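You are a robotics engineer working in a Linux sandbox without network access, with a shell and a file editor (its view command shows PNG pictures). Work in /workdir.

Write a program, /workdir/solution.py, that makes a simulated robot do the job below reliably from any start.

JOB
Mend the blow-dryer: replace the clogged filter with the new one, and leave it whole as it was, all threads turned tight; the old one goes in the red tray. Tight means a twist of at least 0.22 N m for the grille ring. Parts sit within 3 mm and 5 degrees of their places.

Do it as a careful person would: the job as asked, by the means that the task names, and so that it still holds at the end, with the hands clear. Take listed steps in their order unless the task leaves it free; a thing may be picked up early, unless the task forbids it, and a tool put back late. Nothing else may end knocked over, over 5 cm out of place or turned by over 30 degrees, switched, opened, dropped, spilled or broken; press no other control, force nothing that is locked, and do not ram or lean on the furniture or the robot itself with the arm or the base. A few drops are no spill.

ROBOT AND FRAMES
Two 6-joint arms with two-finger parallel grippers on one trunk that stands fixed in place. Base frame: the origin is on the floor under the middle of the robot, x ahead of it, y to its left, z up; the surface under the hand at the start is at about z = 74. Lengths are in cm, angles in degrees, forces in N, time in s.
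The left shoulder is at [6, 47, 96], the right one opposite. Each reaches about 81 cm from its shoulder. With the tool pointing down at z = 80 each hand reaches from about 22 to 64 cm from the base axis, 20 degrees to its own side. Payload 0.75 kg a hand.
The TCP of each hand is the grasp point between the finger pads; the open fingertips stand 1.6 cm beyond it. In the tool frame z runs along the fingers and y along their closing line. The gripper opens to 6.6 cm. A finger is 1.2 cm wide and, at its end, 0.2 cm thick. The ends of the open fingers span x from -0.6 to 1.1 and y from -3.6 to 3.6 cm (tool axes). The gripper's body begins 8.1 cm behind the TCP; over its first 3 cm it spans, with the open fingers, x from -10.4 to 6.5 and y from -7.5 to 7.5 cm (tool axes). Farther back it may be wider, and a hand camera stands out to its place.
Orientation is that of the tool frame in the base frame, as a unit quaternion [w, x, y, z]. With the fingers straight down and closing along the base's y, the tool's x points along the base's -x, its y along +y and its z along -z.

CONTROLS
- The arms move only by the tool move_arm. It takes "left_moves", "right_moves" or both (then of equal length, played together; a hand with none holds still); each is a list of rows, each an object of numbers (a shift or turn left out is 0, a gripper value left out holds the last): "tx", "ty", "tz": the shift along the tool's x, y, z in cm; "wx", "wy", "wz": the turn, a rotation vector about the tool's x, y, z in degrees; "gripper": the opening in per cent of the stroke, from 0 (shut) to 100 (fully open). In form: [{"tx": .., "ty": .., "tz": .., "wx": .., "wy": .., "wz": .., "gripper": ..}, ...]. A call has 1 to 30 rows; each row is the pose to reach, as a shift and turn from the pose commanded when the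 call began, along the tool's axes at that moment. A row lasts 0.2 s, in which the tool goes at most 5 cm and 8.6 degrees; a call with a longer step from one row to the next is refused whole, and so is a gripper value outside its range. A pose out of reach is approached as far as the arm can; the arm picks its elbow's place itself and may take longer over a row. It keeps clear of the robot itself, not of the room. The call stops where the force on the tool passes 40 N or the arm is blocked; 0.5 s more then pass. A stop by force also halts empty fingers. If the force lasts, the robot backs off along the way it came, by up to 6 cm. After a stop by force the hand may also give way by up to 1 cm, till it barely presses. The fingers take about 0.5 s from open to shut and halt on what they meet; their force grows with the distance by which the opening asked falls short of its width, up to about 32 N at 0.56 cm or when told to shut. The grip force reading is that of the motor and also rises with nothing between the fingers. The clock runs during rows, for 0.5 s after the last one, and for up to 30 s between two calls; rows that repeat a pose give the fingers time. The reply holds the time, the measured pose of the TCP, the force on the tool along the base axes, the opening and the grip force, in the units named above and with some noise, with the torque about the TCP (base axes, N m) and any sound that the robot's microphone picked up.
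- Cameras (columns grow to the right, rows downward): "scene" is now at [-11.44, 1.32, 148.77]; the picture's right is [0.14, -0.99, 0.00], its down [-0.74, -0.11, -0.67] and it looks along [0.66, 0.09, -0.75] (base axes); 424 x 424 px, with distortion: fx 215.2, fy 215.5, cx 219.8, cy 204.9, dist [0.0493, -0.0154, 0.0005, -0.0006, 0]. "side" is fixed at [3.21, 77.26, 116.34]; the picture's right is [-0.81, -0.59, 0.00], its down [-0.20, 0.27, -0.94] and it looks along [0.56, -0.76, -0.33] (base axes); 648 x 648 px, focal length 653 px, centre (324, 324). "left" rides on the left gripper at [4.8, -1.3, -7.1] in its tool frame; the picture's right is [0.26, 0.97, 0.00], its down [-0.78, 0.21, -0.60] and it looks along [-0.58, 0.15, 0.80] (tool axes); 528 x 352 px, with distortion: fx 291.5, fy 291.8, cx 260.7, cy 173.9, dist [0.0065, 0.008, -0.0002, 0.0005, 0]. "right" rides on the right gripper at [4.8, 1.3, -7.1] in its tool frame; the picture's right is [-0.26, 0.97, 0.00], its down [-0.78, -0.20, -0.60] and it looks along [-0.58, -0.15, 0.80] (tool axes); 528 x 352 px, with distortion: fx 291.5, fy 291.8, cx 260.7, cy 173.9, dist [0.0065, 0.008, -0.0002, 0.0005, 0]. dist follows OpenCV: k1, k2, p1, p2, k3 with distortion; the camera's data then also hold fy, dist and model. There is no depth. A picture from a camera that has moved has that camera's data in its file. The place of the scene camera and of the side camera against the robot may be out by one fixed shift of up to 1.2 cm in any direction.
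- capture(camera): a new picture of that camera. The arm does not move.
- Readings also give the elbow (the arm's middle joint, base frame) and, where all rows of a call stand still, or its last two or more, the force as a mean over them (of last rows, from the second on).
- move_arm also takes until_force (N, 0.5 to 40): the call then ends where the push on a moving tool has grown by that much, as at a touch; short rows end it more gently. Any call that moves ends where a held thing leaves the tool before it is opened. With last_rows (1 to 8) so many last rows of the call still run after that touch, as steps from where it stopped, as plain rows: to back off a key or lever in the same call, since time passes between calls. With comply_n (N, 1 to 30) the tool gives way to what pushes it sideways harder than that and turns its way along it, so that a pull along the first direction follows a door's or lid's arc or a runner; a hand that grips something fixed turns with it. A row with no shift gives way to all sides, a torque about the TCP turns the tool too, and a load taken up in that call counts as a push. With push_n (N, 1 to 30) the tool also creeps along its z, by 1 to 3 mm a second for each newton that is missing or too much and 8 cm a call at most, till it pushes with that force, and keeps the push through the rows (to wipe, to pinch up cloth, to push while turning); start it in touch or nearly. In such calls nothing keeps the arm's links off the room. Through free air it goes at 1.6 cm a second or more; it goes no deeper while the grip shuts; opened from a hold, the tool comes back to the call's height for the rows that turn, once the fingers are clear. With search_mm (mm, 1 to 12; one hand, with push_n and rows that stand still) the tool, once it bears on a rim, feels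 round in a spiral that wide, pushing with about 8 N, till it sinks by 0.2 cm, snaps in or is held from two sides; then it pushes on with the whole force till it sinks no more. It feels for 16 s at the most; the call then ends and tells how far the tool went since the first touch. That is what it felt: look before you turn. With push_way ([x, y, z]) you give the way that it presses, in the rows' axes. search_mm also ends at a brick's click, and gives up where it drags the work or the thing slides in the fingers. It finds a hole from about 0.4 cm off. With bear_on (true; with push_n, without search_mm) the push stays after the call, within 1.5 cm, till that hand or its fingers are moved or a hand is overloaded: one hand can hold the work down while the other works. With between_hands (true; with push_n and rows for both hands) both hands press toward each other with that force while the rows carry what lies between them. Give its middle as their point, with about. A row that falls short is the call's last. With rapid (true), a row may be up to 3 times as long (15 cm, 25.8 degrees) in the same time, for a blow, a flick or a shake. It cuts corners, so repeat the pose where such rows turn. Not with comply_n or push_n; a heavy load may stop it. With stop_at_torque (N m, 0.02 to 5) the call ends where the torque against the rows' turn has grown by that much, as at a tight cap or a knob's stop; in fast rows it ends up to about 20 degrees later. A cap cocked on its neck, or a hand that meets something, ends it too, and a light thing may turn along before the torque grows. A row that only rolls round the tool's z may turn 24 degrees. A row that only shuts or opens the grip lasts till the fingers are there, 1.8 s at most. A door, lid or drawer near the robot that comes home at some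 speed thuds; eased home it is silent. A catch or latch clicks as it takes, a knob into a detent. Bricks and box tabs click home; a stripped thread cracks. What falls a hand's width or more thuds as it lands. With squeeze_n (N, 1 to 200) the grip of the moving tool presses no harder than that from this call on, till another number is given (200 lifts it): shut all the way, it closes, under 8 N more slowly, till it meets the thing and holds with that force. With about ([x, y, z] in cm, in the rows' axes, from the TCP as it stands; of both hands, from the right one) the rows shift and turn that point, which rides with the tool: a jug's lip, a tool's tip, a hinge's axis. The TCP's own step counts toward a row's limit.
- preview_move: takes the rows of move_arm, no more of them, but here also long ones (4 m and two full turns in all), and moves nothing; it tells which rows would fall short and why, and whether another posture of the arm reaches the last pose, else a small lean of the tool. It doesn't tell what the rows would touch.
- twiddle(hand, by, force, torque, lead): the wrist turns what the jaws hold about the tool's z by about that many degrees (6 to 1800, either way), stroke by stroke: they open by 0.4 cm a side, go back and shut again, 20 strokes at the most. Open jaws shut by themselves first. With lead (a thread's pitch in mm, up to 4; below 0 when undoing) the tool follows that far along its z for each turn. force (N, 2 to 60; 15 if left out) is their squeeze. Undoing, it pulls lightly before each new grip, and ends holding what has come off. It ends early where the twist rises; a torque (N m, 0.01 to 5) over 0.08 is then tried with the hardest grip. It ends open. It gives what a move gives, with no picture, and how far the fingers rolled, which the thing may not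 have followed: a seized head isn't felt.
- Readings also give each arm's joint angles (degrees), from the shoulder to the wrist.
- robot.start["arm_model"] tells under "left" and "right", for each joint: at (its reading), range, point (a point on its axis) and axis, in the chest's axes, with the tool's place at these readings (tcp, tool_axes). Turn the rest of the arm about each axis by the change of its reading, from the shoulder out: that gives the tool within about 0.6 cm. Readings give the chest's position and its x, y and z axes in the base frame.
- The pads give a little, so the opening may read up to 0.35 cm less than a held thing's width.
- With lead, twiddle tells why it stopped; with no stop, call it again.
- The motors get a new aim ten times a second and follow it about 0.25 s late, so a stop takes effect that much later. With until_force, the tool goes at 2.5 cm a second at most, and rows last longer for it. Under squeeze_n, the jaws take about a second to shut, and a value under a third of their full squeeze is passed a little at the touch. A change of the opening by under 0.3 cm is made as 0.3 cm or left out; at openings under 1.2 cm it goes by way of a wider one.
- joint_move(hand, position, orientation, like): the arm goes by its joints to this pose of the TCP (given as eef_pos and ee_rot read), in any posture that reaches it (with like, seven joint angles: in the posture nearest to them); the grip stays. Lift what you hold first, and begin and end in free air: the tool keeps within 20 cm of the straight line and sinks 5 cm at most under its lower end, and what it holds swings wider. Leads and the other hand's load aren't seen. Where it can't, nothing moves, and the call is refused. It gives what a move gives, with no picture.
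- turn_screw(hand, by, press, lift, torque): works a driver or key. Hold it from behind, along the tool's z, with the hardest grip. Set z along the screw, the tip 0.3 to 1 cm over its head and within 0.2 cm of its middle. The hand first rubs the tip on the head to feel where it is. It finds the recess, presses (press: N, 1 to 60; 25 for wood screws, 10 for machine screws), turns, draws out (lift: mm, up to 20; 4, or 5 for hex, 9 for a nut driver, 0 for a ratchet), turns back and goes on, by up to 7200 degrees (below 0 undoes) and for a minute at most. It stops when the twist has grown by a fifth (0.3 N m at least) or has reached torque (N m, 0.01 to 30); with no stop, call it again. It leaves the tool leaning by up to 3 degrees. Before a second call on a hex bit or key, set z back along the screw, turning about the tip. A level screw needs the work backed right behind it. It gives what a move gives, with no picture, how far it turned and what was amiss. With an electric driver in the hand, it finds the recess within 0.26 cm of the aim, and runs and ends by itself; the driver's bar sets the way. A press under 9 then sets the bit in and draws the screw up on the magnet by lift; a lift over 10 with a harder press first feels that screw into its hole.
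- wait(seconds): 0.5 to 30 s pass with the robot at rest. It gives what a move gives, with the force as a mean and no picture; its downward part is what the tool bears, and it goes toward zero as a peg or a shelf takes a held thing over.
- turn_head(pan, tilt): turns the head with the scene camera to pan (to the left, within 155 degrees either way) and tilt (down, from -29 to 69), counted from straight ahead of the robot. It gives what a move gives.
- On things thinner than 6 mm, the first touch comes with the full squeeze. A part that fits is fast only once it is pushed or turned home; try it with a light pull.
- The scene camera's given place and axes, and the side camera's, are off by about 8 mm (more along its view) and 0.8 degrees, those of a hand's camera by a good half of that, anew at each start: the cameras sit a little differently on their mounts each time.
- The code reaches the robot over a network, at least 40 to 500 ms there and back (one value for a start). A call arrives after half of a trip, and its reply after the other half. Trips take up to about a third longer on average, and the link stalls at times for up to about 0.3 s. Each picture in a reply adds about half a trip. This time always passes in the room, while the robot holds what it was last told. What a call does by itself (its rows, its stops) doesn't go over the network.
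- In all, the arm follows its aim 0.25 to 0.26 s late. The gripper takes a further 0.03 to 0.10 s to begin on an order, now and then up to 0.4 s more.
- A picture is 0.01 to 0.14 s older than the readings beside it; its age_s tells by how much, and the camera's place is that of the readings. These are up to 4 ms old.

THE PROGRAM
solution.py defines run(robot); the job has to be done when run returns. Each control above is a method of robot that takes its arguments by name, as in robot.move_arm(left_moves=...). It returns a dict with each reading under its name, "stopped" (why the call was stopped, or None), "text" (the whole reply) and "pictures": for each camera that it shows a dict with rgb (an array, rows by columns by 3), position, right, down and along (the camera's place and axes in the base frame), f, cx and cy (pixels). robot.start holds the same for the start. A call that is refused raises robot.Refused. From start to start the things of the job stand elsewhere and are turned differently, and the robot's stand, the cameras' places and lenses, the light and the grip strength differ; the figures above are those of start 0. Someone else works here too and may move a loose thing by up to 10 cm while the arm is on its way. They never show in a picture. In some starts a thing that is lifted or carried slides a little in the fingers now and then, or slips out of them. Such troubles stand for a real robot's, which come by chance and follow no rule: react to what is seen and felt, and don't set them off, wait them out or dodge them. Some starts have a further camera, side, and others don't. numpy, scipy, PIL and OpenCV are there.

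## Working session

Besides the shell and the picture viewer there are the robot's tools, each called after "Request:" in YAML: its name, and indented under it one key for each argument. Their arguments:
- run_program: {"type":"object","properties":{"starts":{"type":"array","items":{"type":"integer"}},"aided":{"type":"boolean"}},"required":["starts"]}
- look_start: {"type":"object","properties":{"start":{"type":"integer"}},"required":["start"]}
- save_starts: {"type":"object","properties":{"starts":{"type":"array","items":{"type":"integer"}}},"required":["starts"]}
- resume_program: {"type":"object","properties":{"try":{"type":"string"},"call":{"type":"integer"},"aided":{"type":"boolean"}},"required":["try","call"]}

Start 0 reads:
time: 0.0
left_eef_pos: [36.58, 39.93, 108.41]
left_ee_rot: [-0.004, 0.001, 1.0, 0.001]
left_contact_force: [0.7, -0.6, -0.2]
left_wrist_torque: [-0.02, 0.02, -0.02]
left_gripper_width: 6.59
left_grasp_force: 0.1
left_joint angles: [13.0, -8.2, 0.0, 94.7, 0.0, 94.0, 12.9]
left_elbow: [7.61, 46.6, 126.5]
right_eef_pos: [28.87, -2.88, 105.95]
right_ee_rot: [-0.003, -0.001, 1.0, -0.007]
right_contact_force: [0.4, -1.3, 0.0]
right_wrist_torque: [0.01, 0.0, 0.0]
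right_gripper_width: 6.59
right_grasp_force: 0.1
right_joint angles: [62.6, 32.1, 0.0, 43.0, 0.0, 105.7, 62.4]
right_elbow: [15.7, -28.38, 118.22]
chest position: [0.0, 0.0, 96.0]
chest axes: [[1.0, -0.0002, 0.0], [0.0002, 1.0, 0.0], [0.0, 0.0, 1.0]]
head pan, tilt: [8.1, 48.3]
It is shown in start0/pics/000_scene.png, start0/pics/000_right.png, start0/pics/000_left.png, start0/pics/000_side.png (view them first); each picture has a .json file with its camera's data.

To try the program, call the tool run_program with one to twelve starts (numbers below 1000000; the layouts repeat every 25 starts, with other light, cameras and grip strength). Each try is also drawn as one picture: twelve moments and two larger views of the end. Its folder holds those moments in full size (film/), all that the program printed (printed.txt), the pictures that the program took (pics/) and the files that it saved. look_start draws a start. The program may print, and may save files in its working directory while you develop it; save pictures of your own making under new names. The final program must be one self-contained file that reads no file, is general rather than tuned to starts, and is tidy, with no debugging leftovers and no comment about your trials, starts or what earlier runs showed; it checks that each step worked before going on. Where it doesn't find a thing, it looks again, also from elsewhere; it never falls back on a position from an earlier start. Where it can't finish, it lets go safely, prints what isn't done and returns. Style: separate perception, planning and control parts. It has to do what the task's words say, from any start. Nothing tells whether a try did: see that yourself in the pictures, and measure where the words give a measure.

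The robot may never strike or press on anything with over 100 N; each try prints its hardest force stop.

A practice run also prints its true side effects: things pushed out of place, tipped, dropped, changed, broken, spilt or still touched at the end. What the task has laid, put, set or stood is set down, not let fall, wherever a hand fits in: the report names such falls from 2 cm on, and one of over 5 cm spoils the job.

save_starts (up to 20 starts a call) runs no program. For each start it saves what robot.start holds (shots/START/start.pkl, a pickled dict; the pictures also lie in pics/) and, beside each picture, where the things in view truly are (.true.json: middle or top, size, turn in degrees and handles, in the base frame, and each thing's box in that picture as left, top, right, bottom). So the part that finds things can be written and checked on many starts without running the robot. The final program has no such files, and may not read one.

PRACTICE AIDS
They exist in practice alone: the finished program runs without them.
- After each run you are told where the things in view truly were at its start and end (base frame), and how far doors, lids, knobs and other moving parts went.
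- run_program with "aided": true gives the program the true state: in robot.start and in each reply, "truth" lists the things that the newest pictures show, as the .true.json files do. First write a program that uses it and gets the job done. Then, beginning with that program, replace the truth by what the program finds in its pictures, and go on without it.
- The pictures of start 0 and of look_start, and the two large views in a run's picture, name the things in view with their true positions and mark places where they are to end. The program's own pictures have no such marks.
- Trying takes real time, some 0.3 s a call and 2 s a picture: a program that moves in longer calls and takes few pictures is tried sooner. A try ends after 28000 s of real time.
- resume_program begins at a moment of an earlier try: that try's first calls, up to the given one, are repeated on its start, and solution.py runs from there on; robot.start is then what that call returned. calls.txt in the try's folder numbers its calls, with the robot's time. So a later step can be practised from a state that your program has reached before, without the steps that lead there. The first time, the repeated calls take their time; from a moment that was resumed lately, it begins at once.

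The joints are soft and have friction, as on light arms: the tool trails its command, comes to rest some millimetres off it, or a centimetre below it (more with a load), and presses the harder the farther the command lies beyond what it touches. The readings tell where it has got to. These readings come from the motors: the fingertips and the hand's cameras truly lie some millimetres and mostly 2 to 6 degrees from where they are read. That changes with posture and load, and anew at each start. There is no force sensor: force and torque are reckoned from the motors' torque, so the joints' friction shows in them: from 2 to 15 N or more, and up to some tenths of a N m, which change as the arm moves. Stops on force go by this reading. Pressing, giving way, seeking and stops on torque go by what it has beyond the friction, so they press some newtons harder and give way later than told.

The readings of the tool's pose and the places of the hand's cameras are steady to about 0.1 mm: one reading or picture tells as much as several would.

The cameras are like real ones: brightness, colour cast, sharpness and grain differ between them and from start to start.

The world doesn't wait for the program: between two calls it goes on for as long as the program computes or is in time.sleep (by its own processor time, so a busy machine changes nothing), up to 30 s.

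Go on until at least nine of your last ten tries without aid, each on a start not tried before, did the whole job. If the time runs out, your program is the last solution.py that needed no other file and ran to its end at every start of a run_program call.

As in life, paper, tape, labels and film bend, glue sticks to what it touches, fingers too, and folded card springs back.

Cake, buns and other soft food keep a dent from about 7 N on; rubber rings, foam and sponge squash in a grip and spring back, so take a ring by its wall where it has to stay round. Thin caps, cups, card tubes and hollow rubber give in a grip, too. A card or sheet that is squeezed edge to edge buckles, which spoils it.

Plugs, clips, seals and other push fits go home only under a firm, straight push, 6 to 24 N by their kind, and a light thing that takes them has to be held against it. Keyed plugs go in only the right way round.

```bash
cd /workdir; ls -laR . | head -50; cat start0/pics/*.json; nproc; free -g; python3 -c "import cv2, numpy, scipy; print(cv2.__version__, numpy.__version__, scipy.__version__)"; python3 --version
```

```text
.:
total 16
drwxr-xr-x  4 agent agent 4096 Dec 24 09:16 .
drwxr-xr-x 22 root  root  4096 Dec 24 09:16 ..
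drwxr-xr-x  2 agent agent 4096 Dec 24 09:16 pics
drwxr-xr-x  3 agent agent 4096 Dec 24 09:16 start0

./pics:
total 8
drwxr-xr-x 2 agent agent 4096 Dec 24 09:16 .
drwxr-xr-x 4 agent agent 4096 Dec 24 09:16 ..

./start0:
total 12
drwxr-xr-x 3 agent agent 4096 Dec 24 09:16 .
drwxr-xr-x 4 agent agent 4096 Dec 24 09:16 ..
drwxr-xr-x 2 agent agent 4096 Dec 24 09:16 pics

./start0/pics:
total 1244
drwxr-xr-x 2 agent agent   4096 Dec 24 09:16 .
drwxr-xr-x 3 agent agent   4096 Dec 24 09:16 ..
-rw-r--r-- 1 agent agent    272 Jan  1  1970 000_left.json
-rw-r--r-- 1 agent agent 224079 Jan  1  1970 000_left.png
-rw-r--r-- 1 agent agent    273 Jan  1  1970 000_right.json
-rw-r--r-- 1 agent agent 220619 Jan  1  1970 000_right.png
-rw-r--r-- 1 agent agent    271 Jan  1  1970 000_scene.json
-rw-r--r-- 1 agent agent 218006 Jan  1  1970 000_scene.png
-rw-r--r-- 1 agent agent    194 Jan  1  1970 000_side.json
-rw-r--r-- 1 agent agent 580702 Jan  1  1970 000_side.png
{"position": [31.87, 38.62, 115.5], "right": [-0.2542, 0.9671, 0.0023], "down": [0.7802, 0.2036, 0.5915], "along": [0.5717, 0.1521, -0.8063], "f": 291.5, "cx": 260.7, "cy": 173.9, "fy": 291.8, "dist": [0.0065, 0.008, -0.0002, 0.0005, 0], "model": "radial", "age_s": 0.022}{"position": [24.03, -1.55, 113.03], "right": [0.2542, 0.967, -0.0159], "down": [0.7792, -0.1951, 0.5956], "along": [0.5729, -0.1638, -0.803], "f": 291.5, "cx": 260.7, "cy": 173.9, "fy": 291.8, "dist": [0.0065, 0.008, -0.0002, 0.0005, 0], "model": "radial", "age_s": 0.042}{"position": [-11.44, 1.32, 148.77], "right": [0.141, -0.99, 0.0], "down": [-0.739, -0.1053, -0.6655], "along": [0.6588, 0.0938, -0.7464], "f": 215.2, "cx": 219.8, "cy": 204.9, "fy": 215.5, "dist": [0.0493, -0.0154, 0.0005, -0.0006, 0], "model": "radial", "age_s": 0.029}{"position": [3.21, 77.26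, 116.34], "right": [-0.8067, -0.591, 0.0], "down": [-0.1973, 0.2694, -0.9426], "along": [0.557, -0.7604, -0.3339], "f": 653.2, "cx": 324.0, "cy": 324.0, "age_s": 0.043}2
               total        used        free      shared  buff/cache   available
Mem:               3           0           3           0           0           3
Swap:              0           0           0
4.12.0 2.3.5 1.16.1
Python 3.13.15
```

View /workdir/start0/pics/000_scene.png

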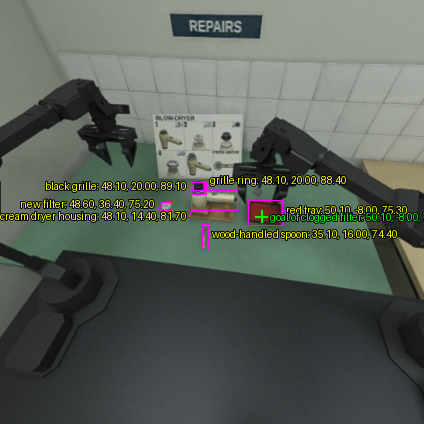

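View /workdir/start0/pics/000_right.png

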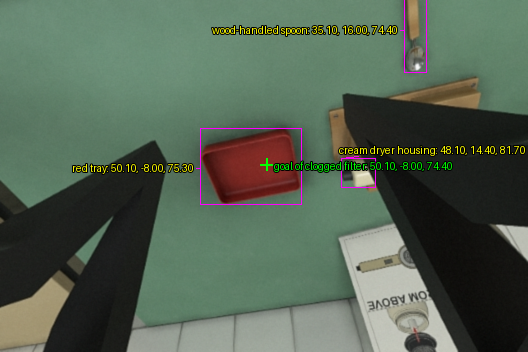

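View /workdir/start0/pics/000_left.png

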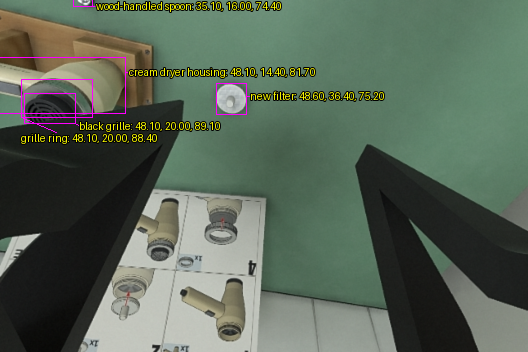

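View /workdir/start0/pics/000_side.png

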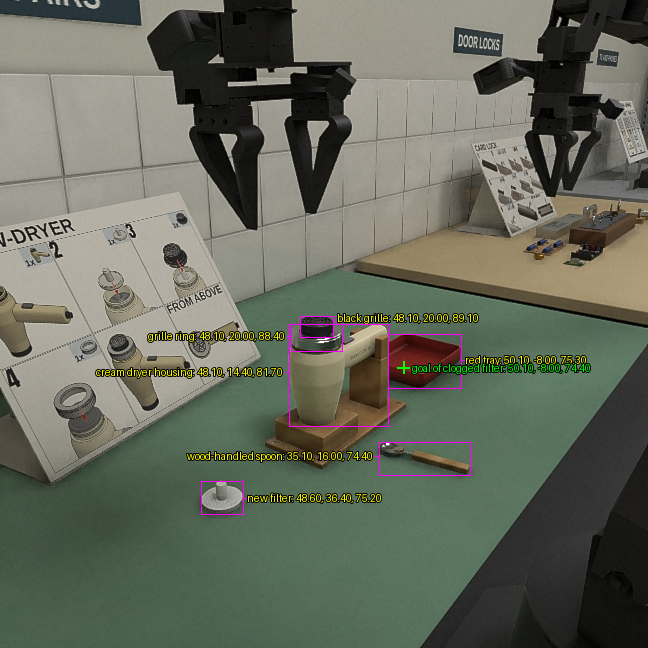

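Request:
save_starts:
  starts: [0,1,2,3,4,5,6,7,8,9,10,11,12]

```text
shots/0: start.pkl, pics/000_scene.true.json, pics/000_right.true.json, pics/000_left.true.json, pics/000_side.true.json
shots/1: start.pkl, pics/000_scene.true.json, pics/000_right.true.json, pics/000_left.true.json, pics/000_side.true.json
shots/2: start.pkl, pics/000_scene.true.json, pics/000_right.true.json, pics/000_left.true.json, pics/000_side.true.json
shots/3: start.pkl, pics/000_scene.true.json, pics/000_right.true.json, pics/000_left.true.json, pics/000_side.true.json
shots/4: start.pkl, pics/000_scene.true.json, pics/000_right.true.json, pics/000_left.true.json, pics/000_side.true.json
shots/5: start.pkl, pics/000_scene.true.json, pics/000_right.true.json, pics/000_left.true.json, pics/000_side.true.json
shots/6: start.pkl, pics/000_scene.true.json, pics/000_right.true.json, pics/000_left.true.json, pics/000_side.true.json
shots/7: start.pkl, pics/000_scene.true.json, pics/000_right.true.json, pics/000_left.true.json, pics/000_side.true.json
shots/8: start.pkl, pics/000_scene.true.json, pics/000_right.true.json, pics/000_left.true.json, pics/000_side.true.json
shots/9: start.pkl, pics/000_scene.true.json, pics/000_right.true.json, pics/000_left.true.json, pics/000_side.true.json
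shots/10: start.pkl, pics/000_scene.true.json, pics/000_right.true.json, pics/000_left.true.json, pics/000_side.true.json
shots/11: start.pkl, pics/000_scene.true.json, pics/000_right.true.json, pics/000_left.true.json, pics/000_side.true.json
shots/12: start.pkl, pics/000_scene.true.json, pics/000_right.true.json, pics/000_left.true.json, pics/000_side.true.json
```

```bash
cd /workdir; ls shots/0 shots/0/pics; cat shots/0/pics/000_side.true.json; python3 -c "
import pickle
d=pickle.load(open('shots/0/start.pkl','rb'))
for k,v in d.items():
    if k=='pictures':
        for c,p in v.items(): print(c,{a:(b.shape if a=='rgb' else b) for a,b in p.items()})
    else: print(repr(k),v)
"
```

```text
shots/0:
pics
start.pkl

shots/0/pics:
000_left.json
000_left.png
000_left.true.json
000_right.json
000_right.png
000_right.true.json
000_scene.json
000_scene.png
000_scene.true.json
000_side.json
000_side.png
000_side.true.json
{"time_s": 0.0, "things": [{"name": "new filter", "centre": [48.6, 36.4, 75.2], "size": [4.4, 4.4, 2.4], "yaw": -75.0, "tilt": 0, "foot_top_z": [74.0, 76.4], "box": [201, 481, 243, 514]}, {"name": "black grille", "centre": [48.1, 20.0, 89.1], "size": [5.2, 5.2, 2.4], "yaw": -90.0, "tilt": 0, "foot_top_z": [87.9, 90.3], "box": [300, 316, 333, 337]}, {"name": "grille ring", "centre": [48.1, 20.0, 88.4], "size": [6.0, 6.0, 1.4], "yaw": -90.0, "tilt": 0, "foot_top_z": [87.7, 89.1], "box": [291, 324, 342, 351]}, {"name": "scrap", "top": [50.1, -8.0, 74.4], "size": [13.4, 10.4], "yaw": -90.0}, {"name": "cream dryer housing", "centre": [48.1, 14.4, 81.7], "size": [17.9, 6.8, 13.7], "yaw": -90.0, "tilt": 0, "foot_top_z": [74.8, 88.5], "box": [289, 324, 388, 426]}, {"name": "wood-handled spoon", "centre": [35.1, 16.0, 74.4], "size": [2.4, 11.4, 0.9], "yaw": -82.0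, "tilt": 0, "foot_top_z": [74.0, 74.9], "box": [379, 442, 470, 475]}, {"name": "red tray", "centre": [50.1, -8.0, 75.3], "size": [14.0, 11.0, 2.6], "yaw": -90.0, "tilt": 0, "foot_top_z": [74.0, 76.6], "box": [388, 334, 461, 388]}]}'stopped' None
'text' time: 0.0
left_eef_pos: [36.58, 39.93, 108.41]
left_ee_rot: [-0.004, 0.001, 1.0, 0.001]
left_contact_force: [0.7, -0.6, -0.2]
left_wrist_torque: [-0.02, 0.02, -0.02]
left_gripper_width: 6.59
left_grasp_force: 0.1
left_joint angles: [13.0, -8.2, 0.0, 94.7, 0.0, 94.0, 12.9]
left_elbow: [7.61, 46.6, 126.5]
right_eef_pos: [28.87, -2.88, 105.95]
right_ee_rot: [-0.003, -0.001, 1.0, -0.007]
right_contact_force: [0.4, -1.3, 0.0]
right_wrist_torque: [0.01, 0.0, 0.0]
right_gripper_width: 6.59
right_grasp_force: 0.1
right_joint angles: [62.6, 32.1, 0.0, 43.0, 0.0, 105.7, 62.4]
right_elbow: [15.7, -28.38, 118.22]
chest position: [0.0, 0.0, 96.0]
chest axes: [[1.0, -0.0002, 0.0], [0.0002, 1.0, 0.0], [0.0, 0.0, 1.0]]
head pan, tilt: [8.1, 48.3]
'time' 0.0
'left_eef_pos' [36.58, 39.93, 108.41]
'left_ee_rot' [-0.004, 0.001, 1.0, 0.001]
'left_contact_force' [0.7, -0.6, -0.2]
'left_wrist_torque' [-0.02, 0.02, -0.02]
'left_gripper_width' 6.59
'left_grasp_force' 0.1
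'left_joint angles' [13.0, -8.2, 0.0, 94.7, 0.0, 94.0, 12.9]
'left_elbow' [7.61, 46.6, 126.5]
'right_eef_pos' [28.87, -2.88, 105.95]
'right_ee_rot' [-0.003, -0.001, 1.0, -0.007]
'right_contact_force' [0.4, -1.3, 0.0]
'right_wrist_torque' [0.01, 0.0, 0.0]
'right_gripper_width' 6.59
'right_grasp_force' 0.1
'right_joint angles' [62.6, 32.1, 0.0, 43.0, 0.0, 105.7, 62.4]
'right_elbow' [15.7, -28.38, 118.22]
'chest position' [0.0, 0.0, 96.0]
'chest axes' [[1.0, -0.0002, 0.0], [0.0002, 1.0, 0.0], [0.0, 0.0, 1.0]]
'head pan, tilt' [8.1, 48.3]
scene {'position': array([-11.44,   1.32, 148.77]), 'right': array([ 0.141, -0.99 ,  0.   ]), 'down': array([-0.739 , -0.1053, -0.6655]), 'along': array([ 0.6588,  0.0938, -0.7464]), 'f': 215.2, 'cx': 219.8, 'cy': 204.9, 'fy': 215.5, 'dist': array([ 0.0493, -0.0154,  0.0005, -0.0006,  0.    ]), 'model': 'radial', 'age_s': 0.029, 'rgb': (424, 424, 3)}
right {'position': array([ 24.03,  -1.55, 113.03]), 'right': array([ 0.2542,  0.967 , -0.0159]), 'down': array([ 0.7792, -0.1951,  0.5956]), 'along': array([ 0.5729, -0.1638, -0.803 ]), 'f': 291.5, 'cx': 260.7, 'cy': 173.9, 'fy': 291.8, 'dist': array([ 0.0065,  0.008 , -0.0002,  0.0005,  0.    ]), 'model': 'radial', 'age_s': 0.042, 'rgb': (352, 528, 3)}
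left {'position': array([ 31.87,  38.62, 115.5 ]), 'right': array([-0.2542,  0.9671,  0.0023]), 'down': array([0.7802, 0.2036, 0.5915]), 'along': array([ 0.5717,  0.1521, -0.8063]), 'f': 291.5, 'cx': 260.7, 'cy': 173.9, 'fy': 291.8, 'dist': array([ 0.0065,  0.008 , -0.0002,  0.0005,  0.    ]), 'model': 'radial', 'age_s': 0.022, 'rgb': (352, 528, 3)}
side {'position': array([  3.21,  77.26, 116.34]), 'right': array([-0.8067, -0.591 ,  0.    ]), 'down': array([-0.1973,  0.2694, -0.9426]), 'along': array([ 0.557 , -0.7604, -0.3339]), 'f': 653.2, 'cx': 324.0, 'cy': 324.0, 'age_s': 0.043, 'rgb': (648, 648, 3)}
'arm_model' {'left': {'at': [13.0, -8.22, 0.0, 94.75, 0.05, 93.98, 12.91], 'range': [[-175.0, 175.0], [-104.0, 70.0], [0.0, 0.0], [2.0, 178.0], [-175.0, 175.0], [-105.0, 126.0], [-175.0, 175.0]], 'point': [[6.0, 47.0, -4.8], [6.0, 47.0, 0.0], [6.0, 47.0, 0.0], [7.56, 46.64, 30.54], [27.01, 42.15, 31.75], [36.74, 39.9, 32.36], [36.65, 39.91, 21.89]], 'axis': [[0.0, 0.0, -1.0], [0.225, 0.9744, 0.0], [0.0, 0.0, 0.0], [0.225, 0.9744, 0.0], [-0.9726, 0.2246, -0.0606], [0.225, 0.9743, -0.0008], [0.0088, -0.0012, 1.0]], 'slides': [False, False, False, False, False, False, False], 'tcp': [36.57, 39.93, 12.39], 'tool_axes': [[-1.0, 0.0008, 0.008], [0.0008, 1.0, 0.0012], [-0.008, 0.0012, -1.0]]}, 'right': {'at': [62.62, 32.13, 0.0, 43.02, 0.0, 105.75, 62.41], 'range': [[-175.0, 175.0], [-104.0, 70.0], [0.0, 0.0], [2.0, 178.0], [-175.0, 175.0], [-105.0, 126.0], [-175.0, 175.0]], 'point': [[6.0, -47.0, -4.81], [6.0, -47.0, 0.0], [6.0, -47.0, 0.0], [15.66, -28.35, 22.24], [24.55, -11.19, 27.36], [28.99, -2.61, 29.93], [28.92, -2.75, 19.45]], 'axis': [[0.0, 0.0, 1.0], [-0.888, 0.4599, 0.0], [0.0, 0.0, 0.0], [-0.888, 0.4599, 0.0], [0.4446, 0.8583, 0.2563], [-0.888, 0.4599, 0.0], [-0.0072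, -0.0139, -0.9999]], 'slides': [False, False, False, False, False, False, False], 'tcp': [28.86, -2.88, 9.95], 'tool_axes': [[-1.0, -0.0027, 0.0064], [-0.0028, 0.9999, -0.0139], [-0.0064, -0.0139, -0.9999]]}}
```

Request:
save_starts:
  starts: [13,14,15,16,17,18,19,20,21,22,23,24]

```text
shots/13: start.pkl, pics/000_scene.true.json, pics/000_right.true.json, pics/000_left.true.json, pics/000_side.true.json
shots/14: start.pkl, pics/000_scene.true.json, pics/000_right.true.json, pics/000_left.true.json, pics/000_side.true.json
shots/15: start.pkl, pics/000_scene.true.json, pics/000_right.true.json, pics/000_left.true.json, pics/000_side.true.json
shots/16: start.pkl, pics/000_scene.true.json, pics/000_right.true.json, pics/000_left.true.json, pics/000_side.true.json
shots/17: start.pkl, pics/000_scene.true.json, pics/000_right.true.json, pics/000_left.true.json, pics/000_side.true.json
shots/18: start.pkl, pics/000_scene.true.json, pics/000_right.true.json, pics/000_left.true.json, pics/000_side.true.json
shots/19: start.pkl, pics/000_scene.true.json, pics/000_right.true.json, pics/000_left.true.json, pics/000_side.true.json
shots/20: start.pkl, pics/000_scene.true.json, pics/000_right.true.json, pics/000_left.true.json, pics/000_side.true.json
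shots/21: start.pkl, pics/000_scene.true.json, pics/000_right.true.json, pics/000_left.true.json, pics/000_side.true.json
shots/22: start.pkl, pics/000_scene.true.json, pics/000_right.true.json, pics/000_left.true.json, pics/000_side.true.json
shots/23: start.pkl, pics/000_scene.true.json, pics/000_right.true.json, pics/000_left.true.json, pics/000_side.true.json
shots/24: start.pkl, pics/000_scene.true.json, pics/000_right.true.json, pics/000_left.true.json, pics/000_side.true.json
```

```bash
cd /workdir; cat > summ.py <<'E'
import pickle,json,glob,sys
for s in range(25):
    try: d=pickle.load(open(f'shots/{s}/start.pkl','rb'))
    except: continue
    T={}
    for f in glob.glob(f'shots/{s}/pics/*.true.json'):
        for t in json.load(open(f))['things']: T[t['name']]=t
    print(s,list(d['pictures']),d['left_eef_pos'],d['right_eef_pos'],d['head pan, tilt'],d['chest position'],d['pictures']['scene']['position'])
    for n,t in sorted(T.items()):
        if n!='scrap':print('    ',n,t.get('centre',t.get('top')),t['size'],t['yaw'],t.get('foot_top_z'))
E
python3 summ.py
```

```text
0 ['scene', 'right', 'left', 'side'] [36.58, 39.93, 108.41] [28.87, -2.88, 105.95] [8.1, 48.3] [0.0, 0.0, 96.0] [-11.44   1.32 148.77]
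     black grille [48.1, 20.0, 89.1] [5.2, 5.2, 2.4] -90.0 [87.9, 90.3]
     cream dryer housing [48.1, 14.4, 81.7] [17.9, 6.8, 13.7] -90.0 [74.8, 88.5]
     grille ring [48.1, 20.0, 88.4] [6.0, 6.0, 1.4] -90.0 [87.7, 89.1]
     new filter [48.6, 36.4, 75.2] [4.4, 4.4, 2.4] -75.0 [74.0, 76.4]
     red tray [50.1, -8.0, 75.3] [14.0, 11.0, 2.6] -90.0 [74.0, 76.6]
     wood-handled spoon [35.1, 16.0, 74.4] [2.4, 11.4, 0.9] -82.0 [74.0, 74.9]
1 ['scene', 'right', 'left', 'side'] [29.85, 19.1, 113.48] [33.37, -11.87, 103.06] [6.4, 50.0] [-0.01, 0.02, 96.0] [-11.61   1.01 148.49]
     black grille [48.1, 10.0, 89.1] [5.2, 5.2, 2.4] -90.0 [87.9, 90.3]
     cream dryer housing [48.1, 4.4, 81.7] [17.9, 6.8, 13.7] -90.0 [74.8, 88.5]
     grille ring [48.1, 10.0, 88.4] [6.0, 6.0, 1.4] -90.0 [87.7, 89.1]
     new filter [44.2, 22.4, 75.2] [4.4, 4.4, 2.4] 22.0 [74.0, 76.4]
     red tray [50.1, -18.0, 75.3] [14.0, 11.0, 2.6] -90.0 [74.0, 76.6]
     wood-handled spoon [35.1, 6.0, 74.4] [2.4, 11.4, 0.9] -82.0 [74.0, 74.9]
2 ['scene', 'right', 'left', 'side'] [36.54, 25.62, 103.14] [27.64, -8.88, 109.15] [-0.9, 41.6] [0.01, 0.01, 96.0] [-10.64  -0.15 149.9 ]
     black grille [48.1, 10.0, 89.1] [5.2, 5.2, 2.4] -90.0 [87.9, 90.3]
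     cream dryer housing [48.1, 4.4, 81.7] [17.9, 6.8, 13.7] -90.0 [74.8, 88.5]
     grille ring [48.1, 10.0, 88.4] [6.0, 6.0, 1.4] -90.0 [87.7, 89.1]
     leaflet [70.9, 14.1, 87.3] [42.0, 19.3, 26.5] -91.0 [74.0, 100.5]
     new filter [31.8, 30.4, 75.2] [4.4, 4.4, 2.4] 17.0 [74.0, 76.4]
     red tray [50.1, -18.0, 75.3] [14.0, 11.0, 2.6] -90.0 [74.0, 76.6]
     wood-handled spoon [35.1, 6.0, 74.4] [2.4, 11.4, 0.9] -82.0 [74.0, 74.9]
3 ['scene', 'right', 'left', 'side'] [29.11, 20.23, 110.76] [33.62, -11.21, 103.01] [8.0, 37.7] [0.01, -0.02, 96.0] [-10.37   1.44 150.59]
     black grille [48.1, 10.0, 89.1] [5.2, 5.2, 2.4] -90.0 [87.9, 90.3]
     cream dryer housing [48.1, 4.4, 81.7] [17.9, 6.8, 13.7] -90.0 [74.8, 88.5]
     grille ring [48.1, 10.0, 88.4] [6.0, 6.0, 1.4] -90.0 [87.7, 89.1]
     new filter [40.8, 23.1, 75.2] [4.4, 4.4, 2.4] 0.0 [74.0, 76.4]
     red tray [50.1, -18.0, 75.3] [14.0, 11.0, 2.6] -90.0 [74.0, 76.6]
     wood-handled spoon [35.1, 6.0, 74.4] [2.4, 11.4, 0.9] -82.0 [74.0, 74.9]
4 ['scene', 'right', 'left', 'side'] [33.09, 25.65, 107.34] [34.49, -7.99, 102.98] [-2.9, 48.5] [-0.0, -0.0, 96.0] [-11.38  -0.47 148.74]
     black grille [48.1, 15.0, 89.1] [5.2, 5.2, 2.4] -90.0 [87.9, 90.3]
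     cream dryer housing [48.1, 9.4, 81.7] [17.9, 6.8, 13.7] -90.0 [74.8, 88.5]
     grille ring [48.1, 15.0, 88.4] [6.0, 6.0, 1.4] -90.0 [87.7, 89.1]
     new filter [43.3, 32.2, 75.2] [4.4, 4.4, 2.4] 160.0 [74.0, 76.4]
     red tray [50.1, -13.0, 75.3] [14.0, 11.0, 2.6] -90.0 [74.0, 76.6]
     wood-handled spoon [35.1, 11.0, 74.4] [2.4, 11.4, 0.9] -82.0 [74.0, 74.9]
5 ['scene', 'right', 'left', 'side'] [34.64, 23.57, 109.31] [34.88, -6.1, 102.94] [-5.9, 42.9] [0.0, 0.0, 96.01] [-10.81  -1.02 149.68]
     black grille [48.1, 10.0, 89.1] [5.2, 5.2, 2.4] -90.0 [87.9, 90.3]
     cream dryer housing [48.1, 4.4, 81.7] [17.9, 6.8, 13.7] -90.0 [74.8, 88.5]
     grille ring [48.1, 10.0, 88.4] [6.0, 6.0, 1.4] -90.0 [87.7, 89.1]
     new filter [42.8, 24.8, 75.2] [4.4, 4.4, 2.4] -15.0 [74.0, 76.4]
     red tray [50.1, -18.0, 75.3] [14.0, 11.0, 2.6] -90.0 [74.0, 76.6]
     wood-handled spoon [35.1, 6.0, 74.4] [2.4, 11.4, 0.9] -82.0 [74.0, 74.9]
6 ['scene', 'right', 'left', 'side'] [34.31, 31.05, 106.31] [28.22, -6.73, 105.65] [2.3, 35.3] [0.01, -0.01, 95.99] [-10.08   0.43 151.05]
     black grille [53.1, 15.0, 89.1] [5.2, 5.2, 2.4] -90.0 [87.9, 90.3]
     cream dryer housing [53.1, 9.4, 81.7] [17.9, 6.8, 13.7] -90.0 [74.8, 88.5]
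     grille ring [53.1, 15.0, 88.4] [6.0, 6.0, 1.4] -90.0 [87.7, 89.1]
     new filter [54.9, 31.7, 75.2] [4.4, 4.4, 2.4] 99.0 [74.0, 76.4]
     red tray [55.1, -13.0, 75.3] [14.0, 11.0, 2.6] -90.0 [74.0, 76.6]
     wood-handled spoon [40.1, 11.0, 74.4] [2.4, 11.4, 0.9] -82.0 [74.0, 74.9]
7 ['scene', 'right', 'left', 'side'] [38.73, 31.26, 105.32] [34.71, -7.07, 102.96] [8.6, 42.4] [0.01, 0.01, 96.0] [-10.81   1.51 149.77]
     black grille [48.1, 15.0, 89.1] [5.2, 5.2, 2.4] -90.0 [87.9, 90.3]
     cream dryer housing [48.1, 9.4, 81.7] [17.9, 6.8, 13.7] -90.0 [74.8, 88.5]
     grille ring [48.1, 15.0, 88.4] [6.0, 6.0, 1.4] -90.0 [87.7, 89.1]
     leaflet [74.4, 20.4, 87.3] [42.0, 19.3, 26.5] -77.0 [74.0, 100.5]
     new filter [50.1, 35.5, 75.2] [4.4, 4.4, 2.4] -38.0 [74.0, 76.4]
     red tray [50.1, -13.0, 75.3] [14.0, 11.0, 2.6] -90.0 [74.0, 76.6]
     wood-handled spoon [35.1, 11.0, 74.4] [2.4, 11.4, 0.9] -82.0 [74.0, 74.9]
8 ['scene', 'right', 'left', 'side'] [33.17, 25.52, 110.8] [34.76, -6.52, 102.96] [10.3, 51.3] [-0.0, -0.01, 96.02] [-11.87   1.61 148.29]
     black grille [48.1, 15.0, 89.1] [5.2, 5.2, 2.4] -90.0 [87.9, 90.3]
     cream dryer housing [48.1, 9.4, 81.7] [17.9, 6.8, 13.7] -90.0 [74.8, 88.5]
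     grille ring [48.1, 15.0, 88.4] [6.0, 6.0, 1.4] -90.0 [87.7, 89.1]
     new filter [56.1, 31.1, 75.2] [4.4, 4.4, 2.4] -41.0 [74.0, 76.4]
     red tray [50.1, -13.0, 75.3] [14.0, 11.0, 2.6] -90.0 [74.0, 76.6]
     wood-handled spoon [35.1, 11.0, 74.4] [2.4, 11.4, 0.9] -82.0 [74.0, 74.9]
9 ['scene', 'right', 'left', 'side'] [41.43, 25.67, 103.16] [34.31, -8.66, 103.02] [10.7, 53.1] [0.01, 0.01, 95.99] [-12.1    1.62 148.01]
     black grille [53.1, 15.0, 89.1] [5.2, 5.2, 2.4] -90.0 [87.9, 90.3]
     cream dryer housing [53.1, 9.4, 81.7] [17.9, 6.8, 13.7] -90.0 [74.8, 88.5]
     grille ring [53.1, 15.0, 88.4] [6.0, 6.0, 1.4] -90.0 [87.7, 89.1]
     leaflet [78.7, 16.1, 87.3] [42.0, 19.3, 26.5] -85.0 [74.0, 100.5]
     new filter [58.7, 27.0, 75.2] [4.4, 4.4, 2.4] -107.0 [74.0, 76.4]
     red tray [55.1, -13.0, 75.3] [14.0, 11.0, 2.6] -90.0 [74.0, 76.6]
     wood-handled spoon [40.1, 11.0, 74.4] [2.4, 11.4, 0.9] -82.0 [74.0, 74.9]
10 ['scene', 'right', 'left', 'side'] [33.93, 24.46, 108.59] [33.94, -10.14, 102.96] [-10.9, 44.6] [-0.01, 0.01, 95.99] [-11.12  -1.83 149.37]
     black grille [48.1, 10.0, 89.1] [5.2, 5.2, 2.4] -90.0 [87.9, 90.3]
     cream dryer housing [48.1, 4.4, 81.7] [17.9, 6.8, 13.7] -90.0 [74.8, 88.5]
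     grille ring [48.1, 10.0, 88.4] [6.0, 6.0, 1.4] -90.0 [87.7, 89.1]
     new filter [54.6, 19.1, 75.2] [4.4, 4.4, 2.4] -52.0 [74.0, 76.4]
     red tray [50.1, -18.0, 75.3] [14.0, 11.0, 2.6] -90.0 [74.0, 76.6]
     wood-handled spoon [35.1, 6.0, 74.4] [2.4, 11.4, 0.9] -82.0 [74.0, 74.9]
11 ['scene', 'right', 'left', 'side'] [31.36, 27.78, 114.37] [35.08, -4.76, 102.9] [8.8, 52.6] [-0.0, 0.01, 96.0] [-11.99   1.35 148.08]
     black grille [53.1, 15.0, 89.1] [5.2, 5.2, 2.4] -90.0 [87.9, 90.3]
     cream dryer housing [53.1, 9.4, 81.7] [17.9, 6.8, 13.7] -90.0 [74.8, 88.5]
     grille ring [53.1, 15.0, 88.4] [6.0, 6.0, 1.4] -90.0 [87.7, 89.1]
     new filter [52.7, 35.5, 75.2] [4.4, 4.4, 2.4] -11.0 [74.0, 76.4]
     red tray [55.1, -13.0, 75.3] [14.0, 11.0, 2.6] -90.0 [74.0, 76.6]
     wood-handled spoon [40.1, 11.0, 74.4] [2.4, 11.4, 0.9] -82.0 [74.0, 74.9]
12 ['scene', 'right', 'left', 'side'] [35.33, 22.44, 103.16] [28.13, -7.09, 108.72] [11.9, 37.1] [0.01, 0.0, 96.0] [-10.45   2.16 150.7 ]
     black grille [48.1, 10.0, 89.1] [5.2, 5.2, 2.4] -90.0 [87.9, 90.3]
     cream dryer housing [48.1, 4.4, 81.7] [17.9, 6.8, 13.7] -90.0 [74.8, 88.5]
     grille ring [48.1, 10.0, 88.4] [6.0, 6.0, 1.4] -90.0 [87.7, 89.1]
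     new filter [48.9, 21.7, 75.2] [4.4, 4.4, 2.4] 10.0 [74.0, 76.4]
     red tray [50.1, -18.0, 75.3] [14.0, 11.0, 2.6] -90.0 [74.0, 76.6]
     wood-handled spoon [35.1, 6.0, 74.4] [2.4, 11.4, 0.9] -82.0 [74.0, 74.9]
13 ['scene', 'right', 'left', 'side'] [35.59, 40.27, 109.85] [29.0, 0.54, 105.14] [11.6, 43.4] [-0.0, -0.01, 95.99] [-11.01   1.99 149.58]
     black grille [48.1, 20.0, 89.1] [5.2, 5.2, 2.4] -90.0 [87.9, 90.3]
     cream dryer housing [48.1, 14.4, 81.7] [17.9, 6.8, 13.7] -90.0 [74.8, 88.5]
     grille ring [48.1, 20.0, 88.4] [6.0, 6.0, 1.4] -90.0 [87.7, 89.1]
     leaflet [68.5, 26.5, 87.3] [42.0, 19.3, 26.5] -89.0 [74.0, 100.5]
     new filter [26.5, 28.1, 75.2] [4.4, 4.4, 2.4] 38.0 [74.0, 76.4]
     red tray [50.1, -8.0, 75.3] [14.0, 11.0, 2.6] -90.0 [74.0, 76.6]
     wood-handled spoon [35.1, 16.0, 74.4] [2.4, 11.4, 0.9] -82.0 [74.0, 74.9]
14 ['scene', 'right', 'left', 'side'] [28.58, 20.99, 114.08] [28.59, -4.99, 106.2] [-6.0, 56.7] [0.01, -0.01, 96.01] [-12.48  -0.86 147.47]
     black grille [48.1, 10.0, 89.1] [5.2, 5.2, 2.4] -90.0 [87.9, 90.3]
     cream dryer housing [48.1, 4.4, 81.7] [17.9, 6.8, 13.7] -90.0 [74.8, 88.5]
     grille ring [48.1, 10.0, 88.4] [6.0, 6.0, 1.4] -90.0 [87.7, 89.1]
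     new filter [48.3, 29.3, 75.2] [4.4, 4.4, 2.4] 92.0 [74.0, 76.4]
     red tray [50.1, -18.0, 75.3] [14.0, 11.0, 2.6] -90.0 [74.0, 76.6]
     wood-handled spoon [35.1, 6.0, 74.4] [2.4, 11.4, 0.9] -82.0 [74.0, 74.9]
15 ['scene', 'right', 'left', 'side'] [35.76, 21.68, 106.18] [34.98, -5.63, 102.96] [15.4, 44.3] [0.01, 0.0, 95.99] [-11.25   2.61 149.44]
     black grille [48.1, 15.0, 89.1] [5.2, 5.2, 2.4] -90.0 [87.9, 90.3]
     cream dryer housing [48.1, 9.4, 81.7] [17.9, 6.8, 13.7] -90.0 [74.8, 88.5]
     grille ring [48.1, 15.0, 88.4] [6.0, 6.0, 1.4] -90.0 [87.7, 89.1]
     new filter [53.8, 25.7, 75.2] [4.4, 4.4, 2.4] -82.0 [74.0, 76.4]
     red tray [50.1, -13.0, 75.3] [14.0, 11.0, 2.6] -90.0 [74.0, 76.6]
     wood-handled spoon [35.1, 11.0, 74.4] [2.4, 11.4, 0.9] -82.0 [74.0, 74.9]
16 ['scene', 'right', 'left', 'side'] [28.97, 75.38, 106.86] [34.08, -9.57, 103.07] [-10.8, 60.2] [-0.01, 0.01, 95.99] [-13.08  -1.45 146.98]
     black grille [48.1, 10.0, 89.1] [5.2, 5.2, 2.4] -90.0 [87.9, 90.3]
     cream dryer housing [48.1, 4.4, 81.7] [17.9, 6.8, 13.7] -90.0 [74.8, 88.5]
     grille ring [48.1, 10.0, 88.4] [6.0, 6.0, 1.4] -90.0 [87.7, 89.1]
     new filter [48.0, 21.6, 75.2] [4.4, 4.4, 2.4] 98.0 [74.0, 76.4]
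     red tray [50.1, -18.0, 75.3] [14.0, 11.0, 2.6] -90.0 [74.0, 76.6]
     wood-handled spoon [35.1, 6.0, 74.4] [2.4, 11.4, 0.9] -82.0 [74.0, 74.9]
17 ['scene', 'right', 'left', 'side'] [34.57, 28.57, 111.74] [35.11, -4.17, 102.9] [12.0, 46.2] [0.02, 0.0, 95.99] [-11.31   2.01 149.11]
     black grille [48.1, 15.0, 89.1] [5.2, 5.2, 2.4] -90.0 [87.9, 90.3]
     cream dryer housing [48.1, 9.4, 81.7] [17.9, 6.8, 13.7] -90.0 [74.8, 88.5]
     grille ring [48.1, 15.0, 88.4] [6.0, 6.0, 1.4] -90.0 [87.7, 89.1]
     leaflet [66.1, 26.4, 87.3] [42.0, 19.3, 26.5] -82.0 [74.0, 100.5]
     new filter [34.6, 26.8, 75.2] [4.4, 4.4, 2.4] -104.0 [74.0, 76.4]
     red tray [50.1, -13.0, 75.3] [14.0, 11.0, 2.6] -90.0 [74.0, 76.6]
     wood-handled spoon [35.1, 11.0, 74.4] [2.4, 11.4, 0.9] -82.0 [74.0, 74.9]
18 ['scene', 'right', 'left', 'side'] [30.0, 18.84, 113.75] [27.71, -8.59, 108.18] [-10.6, 52.1] [-0.0, -0.01, 96.0] [-11.98  -1.64 148.16]
     black grille [48.1, 10.0, 89.1] [5.2, 5.2, 2.4] -90.0 [87.9, 90.3]
     cream dryer housing [48.1, 4.4, 81.7] [17.9, 6.8, 13.7] -90.0 [74.8, 88.5]
     grille ring [48.1, 10.0, 88.4] [6.0, 6.0, 1.4] -90.0 [87.7, 89.1]
     new filter [37.7, 18.4, 75.2] [4.4, 4.4, 2.4] -18.0 [74.0, 76.4]
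     red tray [50.1, -18.0, 75.3] [14.0, 11.0, 2.6] -90.0 [74.0, 76.6]
     wood-handled spoon [35.1, 6.0, 74.4] [2.4, 11.4, 0.9] -82.0 [74.0, 74.9]
19 ['scene', 'right', 'left', 'side'] [32.48, 26.39, 110.31] [34.13, -9.5, 103.02] [10.1, 50.7] [0.01, 0.0, 96.01] [-11.78   1.58 148.38]
     black grille [53.1, 15.0, 89.1] [5.2, 5.2, 2.4] -90.0 [87.9, 90.3]
     cream dryer housing [53.1, 9.4, 81.7] [17.9, 6.8, 13.7] -90.0 [74.8, 88.5]
     grille ring [53.1, 15.0, 88.4] [6.0, 6.0, 1.4] -90.0 [87.7, 89.1]
     new filter [41.1, 20.1, 75.2] [4.4, 4.4, 2.4] 22.0 [74.0, 76.4]
     red tray [55.1, -13.0, 75.3] [14.0, 11.0, 2.6] -90.0 [74.0, 76.6]
     wood-handled spoon [40.1, 11.0, 74.4] [2.4, 11.4, 0.9] -82.0 [74.0, 74.9]
20 ['scene', 'right', 'left', 'side'] [29.77, 19.21, 111.7] [34.23, -8.98, 103.05] [13.7, 60.2] [-0.01, -0.01, 96.0] [-13.16   1.84 146.98]
     black grille [48.1, 15.0, 89.1] [5.2, 5.2, 2.4] -90.0 [87.9, 90.3]
     cream dryer housing [48.1, 9.4, 81.7] [17.9, 6.8, 13.7] -90.0 [74.8, 88.5]
     grille ring [48.1, 15.0, 88.4] [6.0, 6.0, 1.4] -90.0 [87.7, 89.1]
     new filter [34.7, 17.6, 75.2] [4.4, 4.4, 2.4] -69.0 [74.0, 76.4]
     red tray [50.1, -13.0, 75.3] [14.0, 11.0, 2.6] -90.0 [74.0, 76.6]
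     wood-handled spoon [35.1, 11.0, 74.4] [2.4, 11.4, 0.9] -82.0 [74.0, 74.9]
21 ['scene', 'right', 'left', 'side'] [32.73, 32.69, 107.21] [28.98, -0.06, 102.93] [4.0, 48.8] [-0.0, 0.0, 96.02] [-11.43   0.65 148.69]
     black grille [48.1, 20.0, 89.1] [5.2, 5.2, 2.4] -90.0 [87.9, 90.3]
     cream dryer housing [48.1, 14.4, 81.7] [17.9, 6.8, 13.7] -90.0 [74.8, 88.5]
     grille ring [48.1, 20.0, 88.4] [6.0, 6.0, 1.4] -90.0 [87.7, 89.1]
     new filter [43.6, 38.4, 75.2] [4.4, 4.4, 2.4] -111.0 [74.0, 76.4]
     red tray [50.1, -8.0, 75.3] [14.0, 11.0, 2.6] -90.0 [74.0, 76.6]
     wood-handled spoon [35.1, 16.0, 74.4] [2.4, 11.4, 0.9] -82.0 [74.0, 74.9]
22 ['scene', 'right', 'left', 'side'] [31.14, 28.02, 116.02] [28.44, -5.77, 108.86] [2.6, 58.3] [0.0, -0.01, 96.02] [-12.67   0.37 147.24]
     black grille [48.1, 15.0, 89.1] [5.2, 5.2, 2.4] -90.0 [87.9, 90.3]
     cream dryer housing [48.1, 9.4, 81.7] [17.9, 6.8, 13.7] -90.0 [74.8, 88.5]
     grille ring [48.1, 15.0, 88.4] [6.0, 6.0, 1.4] -90.0 [87.7, 89.1]
     new filter [43.6, 32.2, 75.2] [4.4, 4.4, 2.4] 128.0 [74.0, 76.4]
     red tray [50.1, -13.0, 75.3] [14.0, 11.0, 2.6] -90.0 [74.0, 76.6]
     wood-handled spoon [35.1, 11.0, 74.4] [2.4, 11.4, 0.9] -82.0 [74.0, 74.9]
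23 ['scene', 'right', 'left', 'side'] [31.84, 15.64, 107.36] [34.57, -7.55, 102.91] [1.0, 44.0] [0.01, 0.01, 96.01] [-10.88   0.16 149.48]
     black grille [48.1, 10.0, 89.1] [5.2, 5.2, 2.4] -90.0 [87.9, 90.3]
     cream dryer housing [48.1, 4.4, 81.7] [17.9, 6.8, 13.7] -90.0 [74.8, 88.5]
     grille ring [48.1, 10.0, 88.4] [6.0, 6.0, 1.4] -90.0 [87.7, 89.1]
     new filter [53.1, 23.7, 75.2] [4.4, 4.4, 2.4] 90.0 [74.0, 76.4]
     red tray [50.1, -18.0, 75.3] [14.0, 11.0, 2.6] -90.0 [74.0, 76.6]
     wood-handled spoon [35.1, 6.0, 74.4] [2.4, 11.4, 0.9] -82.0 [74.0, 74.9]
24 ['scene', 'right', 'left', 'side'] [29.63, 19.5, 111.2] [35.15, -4.31, 102.88] [10.8, 48.1] [0.01, 0.0, 96.01] [-11.5    1.76 148.79]
     black grille [48.1, 15.0, 89.1] [5.2, 5.2, 2.4] -90.0 [87.9, 90.3]
     cream dryer housing [48.1, 9.4, 81.7] [17.9, 6.8, 13.7] -90.0 [74.8, 88.5]
     grille ring [48.1, 15.0, 88.4] [6.0, 6.0, 1.4] -90.0 [87.7, 89.1]
     new filter [36.1, 28.5, 75.2] [4.4, 4.4, 2.4] 117.0 [74.0, 76.4]
     red tray [50.1, -13.0, 75.3] [14.0, 11.0, 2.6] -90.0 [74.0, 76.6]
     wood-handled spoon [35.1, 11.0, 74.4] [2.4, 11.4, 0.9] -82.0 [74.0, 74.9]
```

```bash
cd /workdir; mkdir -p tmp; python3 -c "
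import cv2,numpy as np
a=cv2.imread('shots/0/pics/000_side.png')
cv2.imwrite('tmp/a.png',cv2.resize(a[180:530,0:420],None,fx=3,fy=3,interpolation=cv2.INTER_CUBIC))
ims=[cv2.resize(cv2.imread(f'shots/{s}/pics/000_scene.png'),(400,400)) for s in range(12)]
cv2.imwrite('tmp/b.png',np.vstack([np.hstack(ims[i*4:i*4+4]) for i in range(3)]))
ims=[cv2.resize(cv2.imread(f'shots/{s}/pics/000_side.png'),(400,400),interpolation=cv2.INTER_AREA) for s in range(12)]
cv2.imwrite('tmp/c.png',np.vstack([np.hstack(ims[i*4:i*4+4]) for i in range(3)]))
ims=[cv2.imread(f'shots/{s}/pics/000_left.png') for s in range(12)]
cv2.imwrite('tmp/d.png',np.vstack([np.hstack(ims[i*3:i*3+3]) for i in range(4)]))
"
```

```text
(no output)
```

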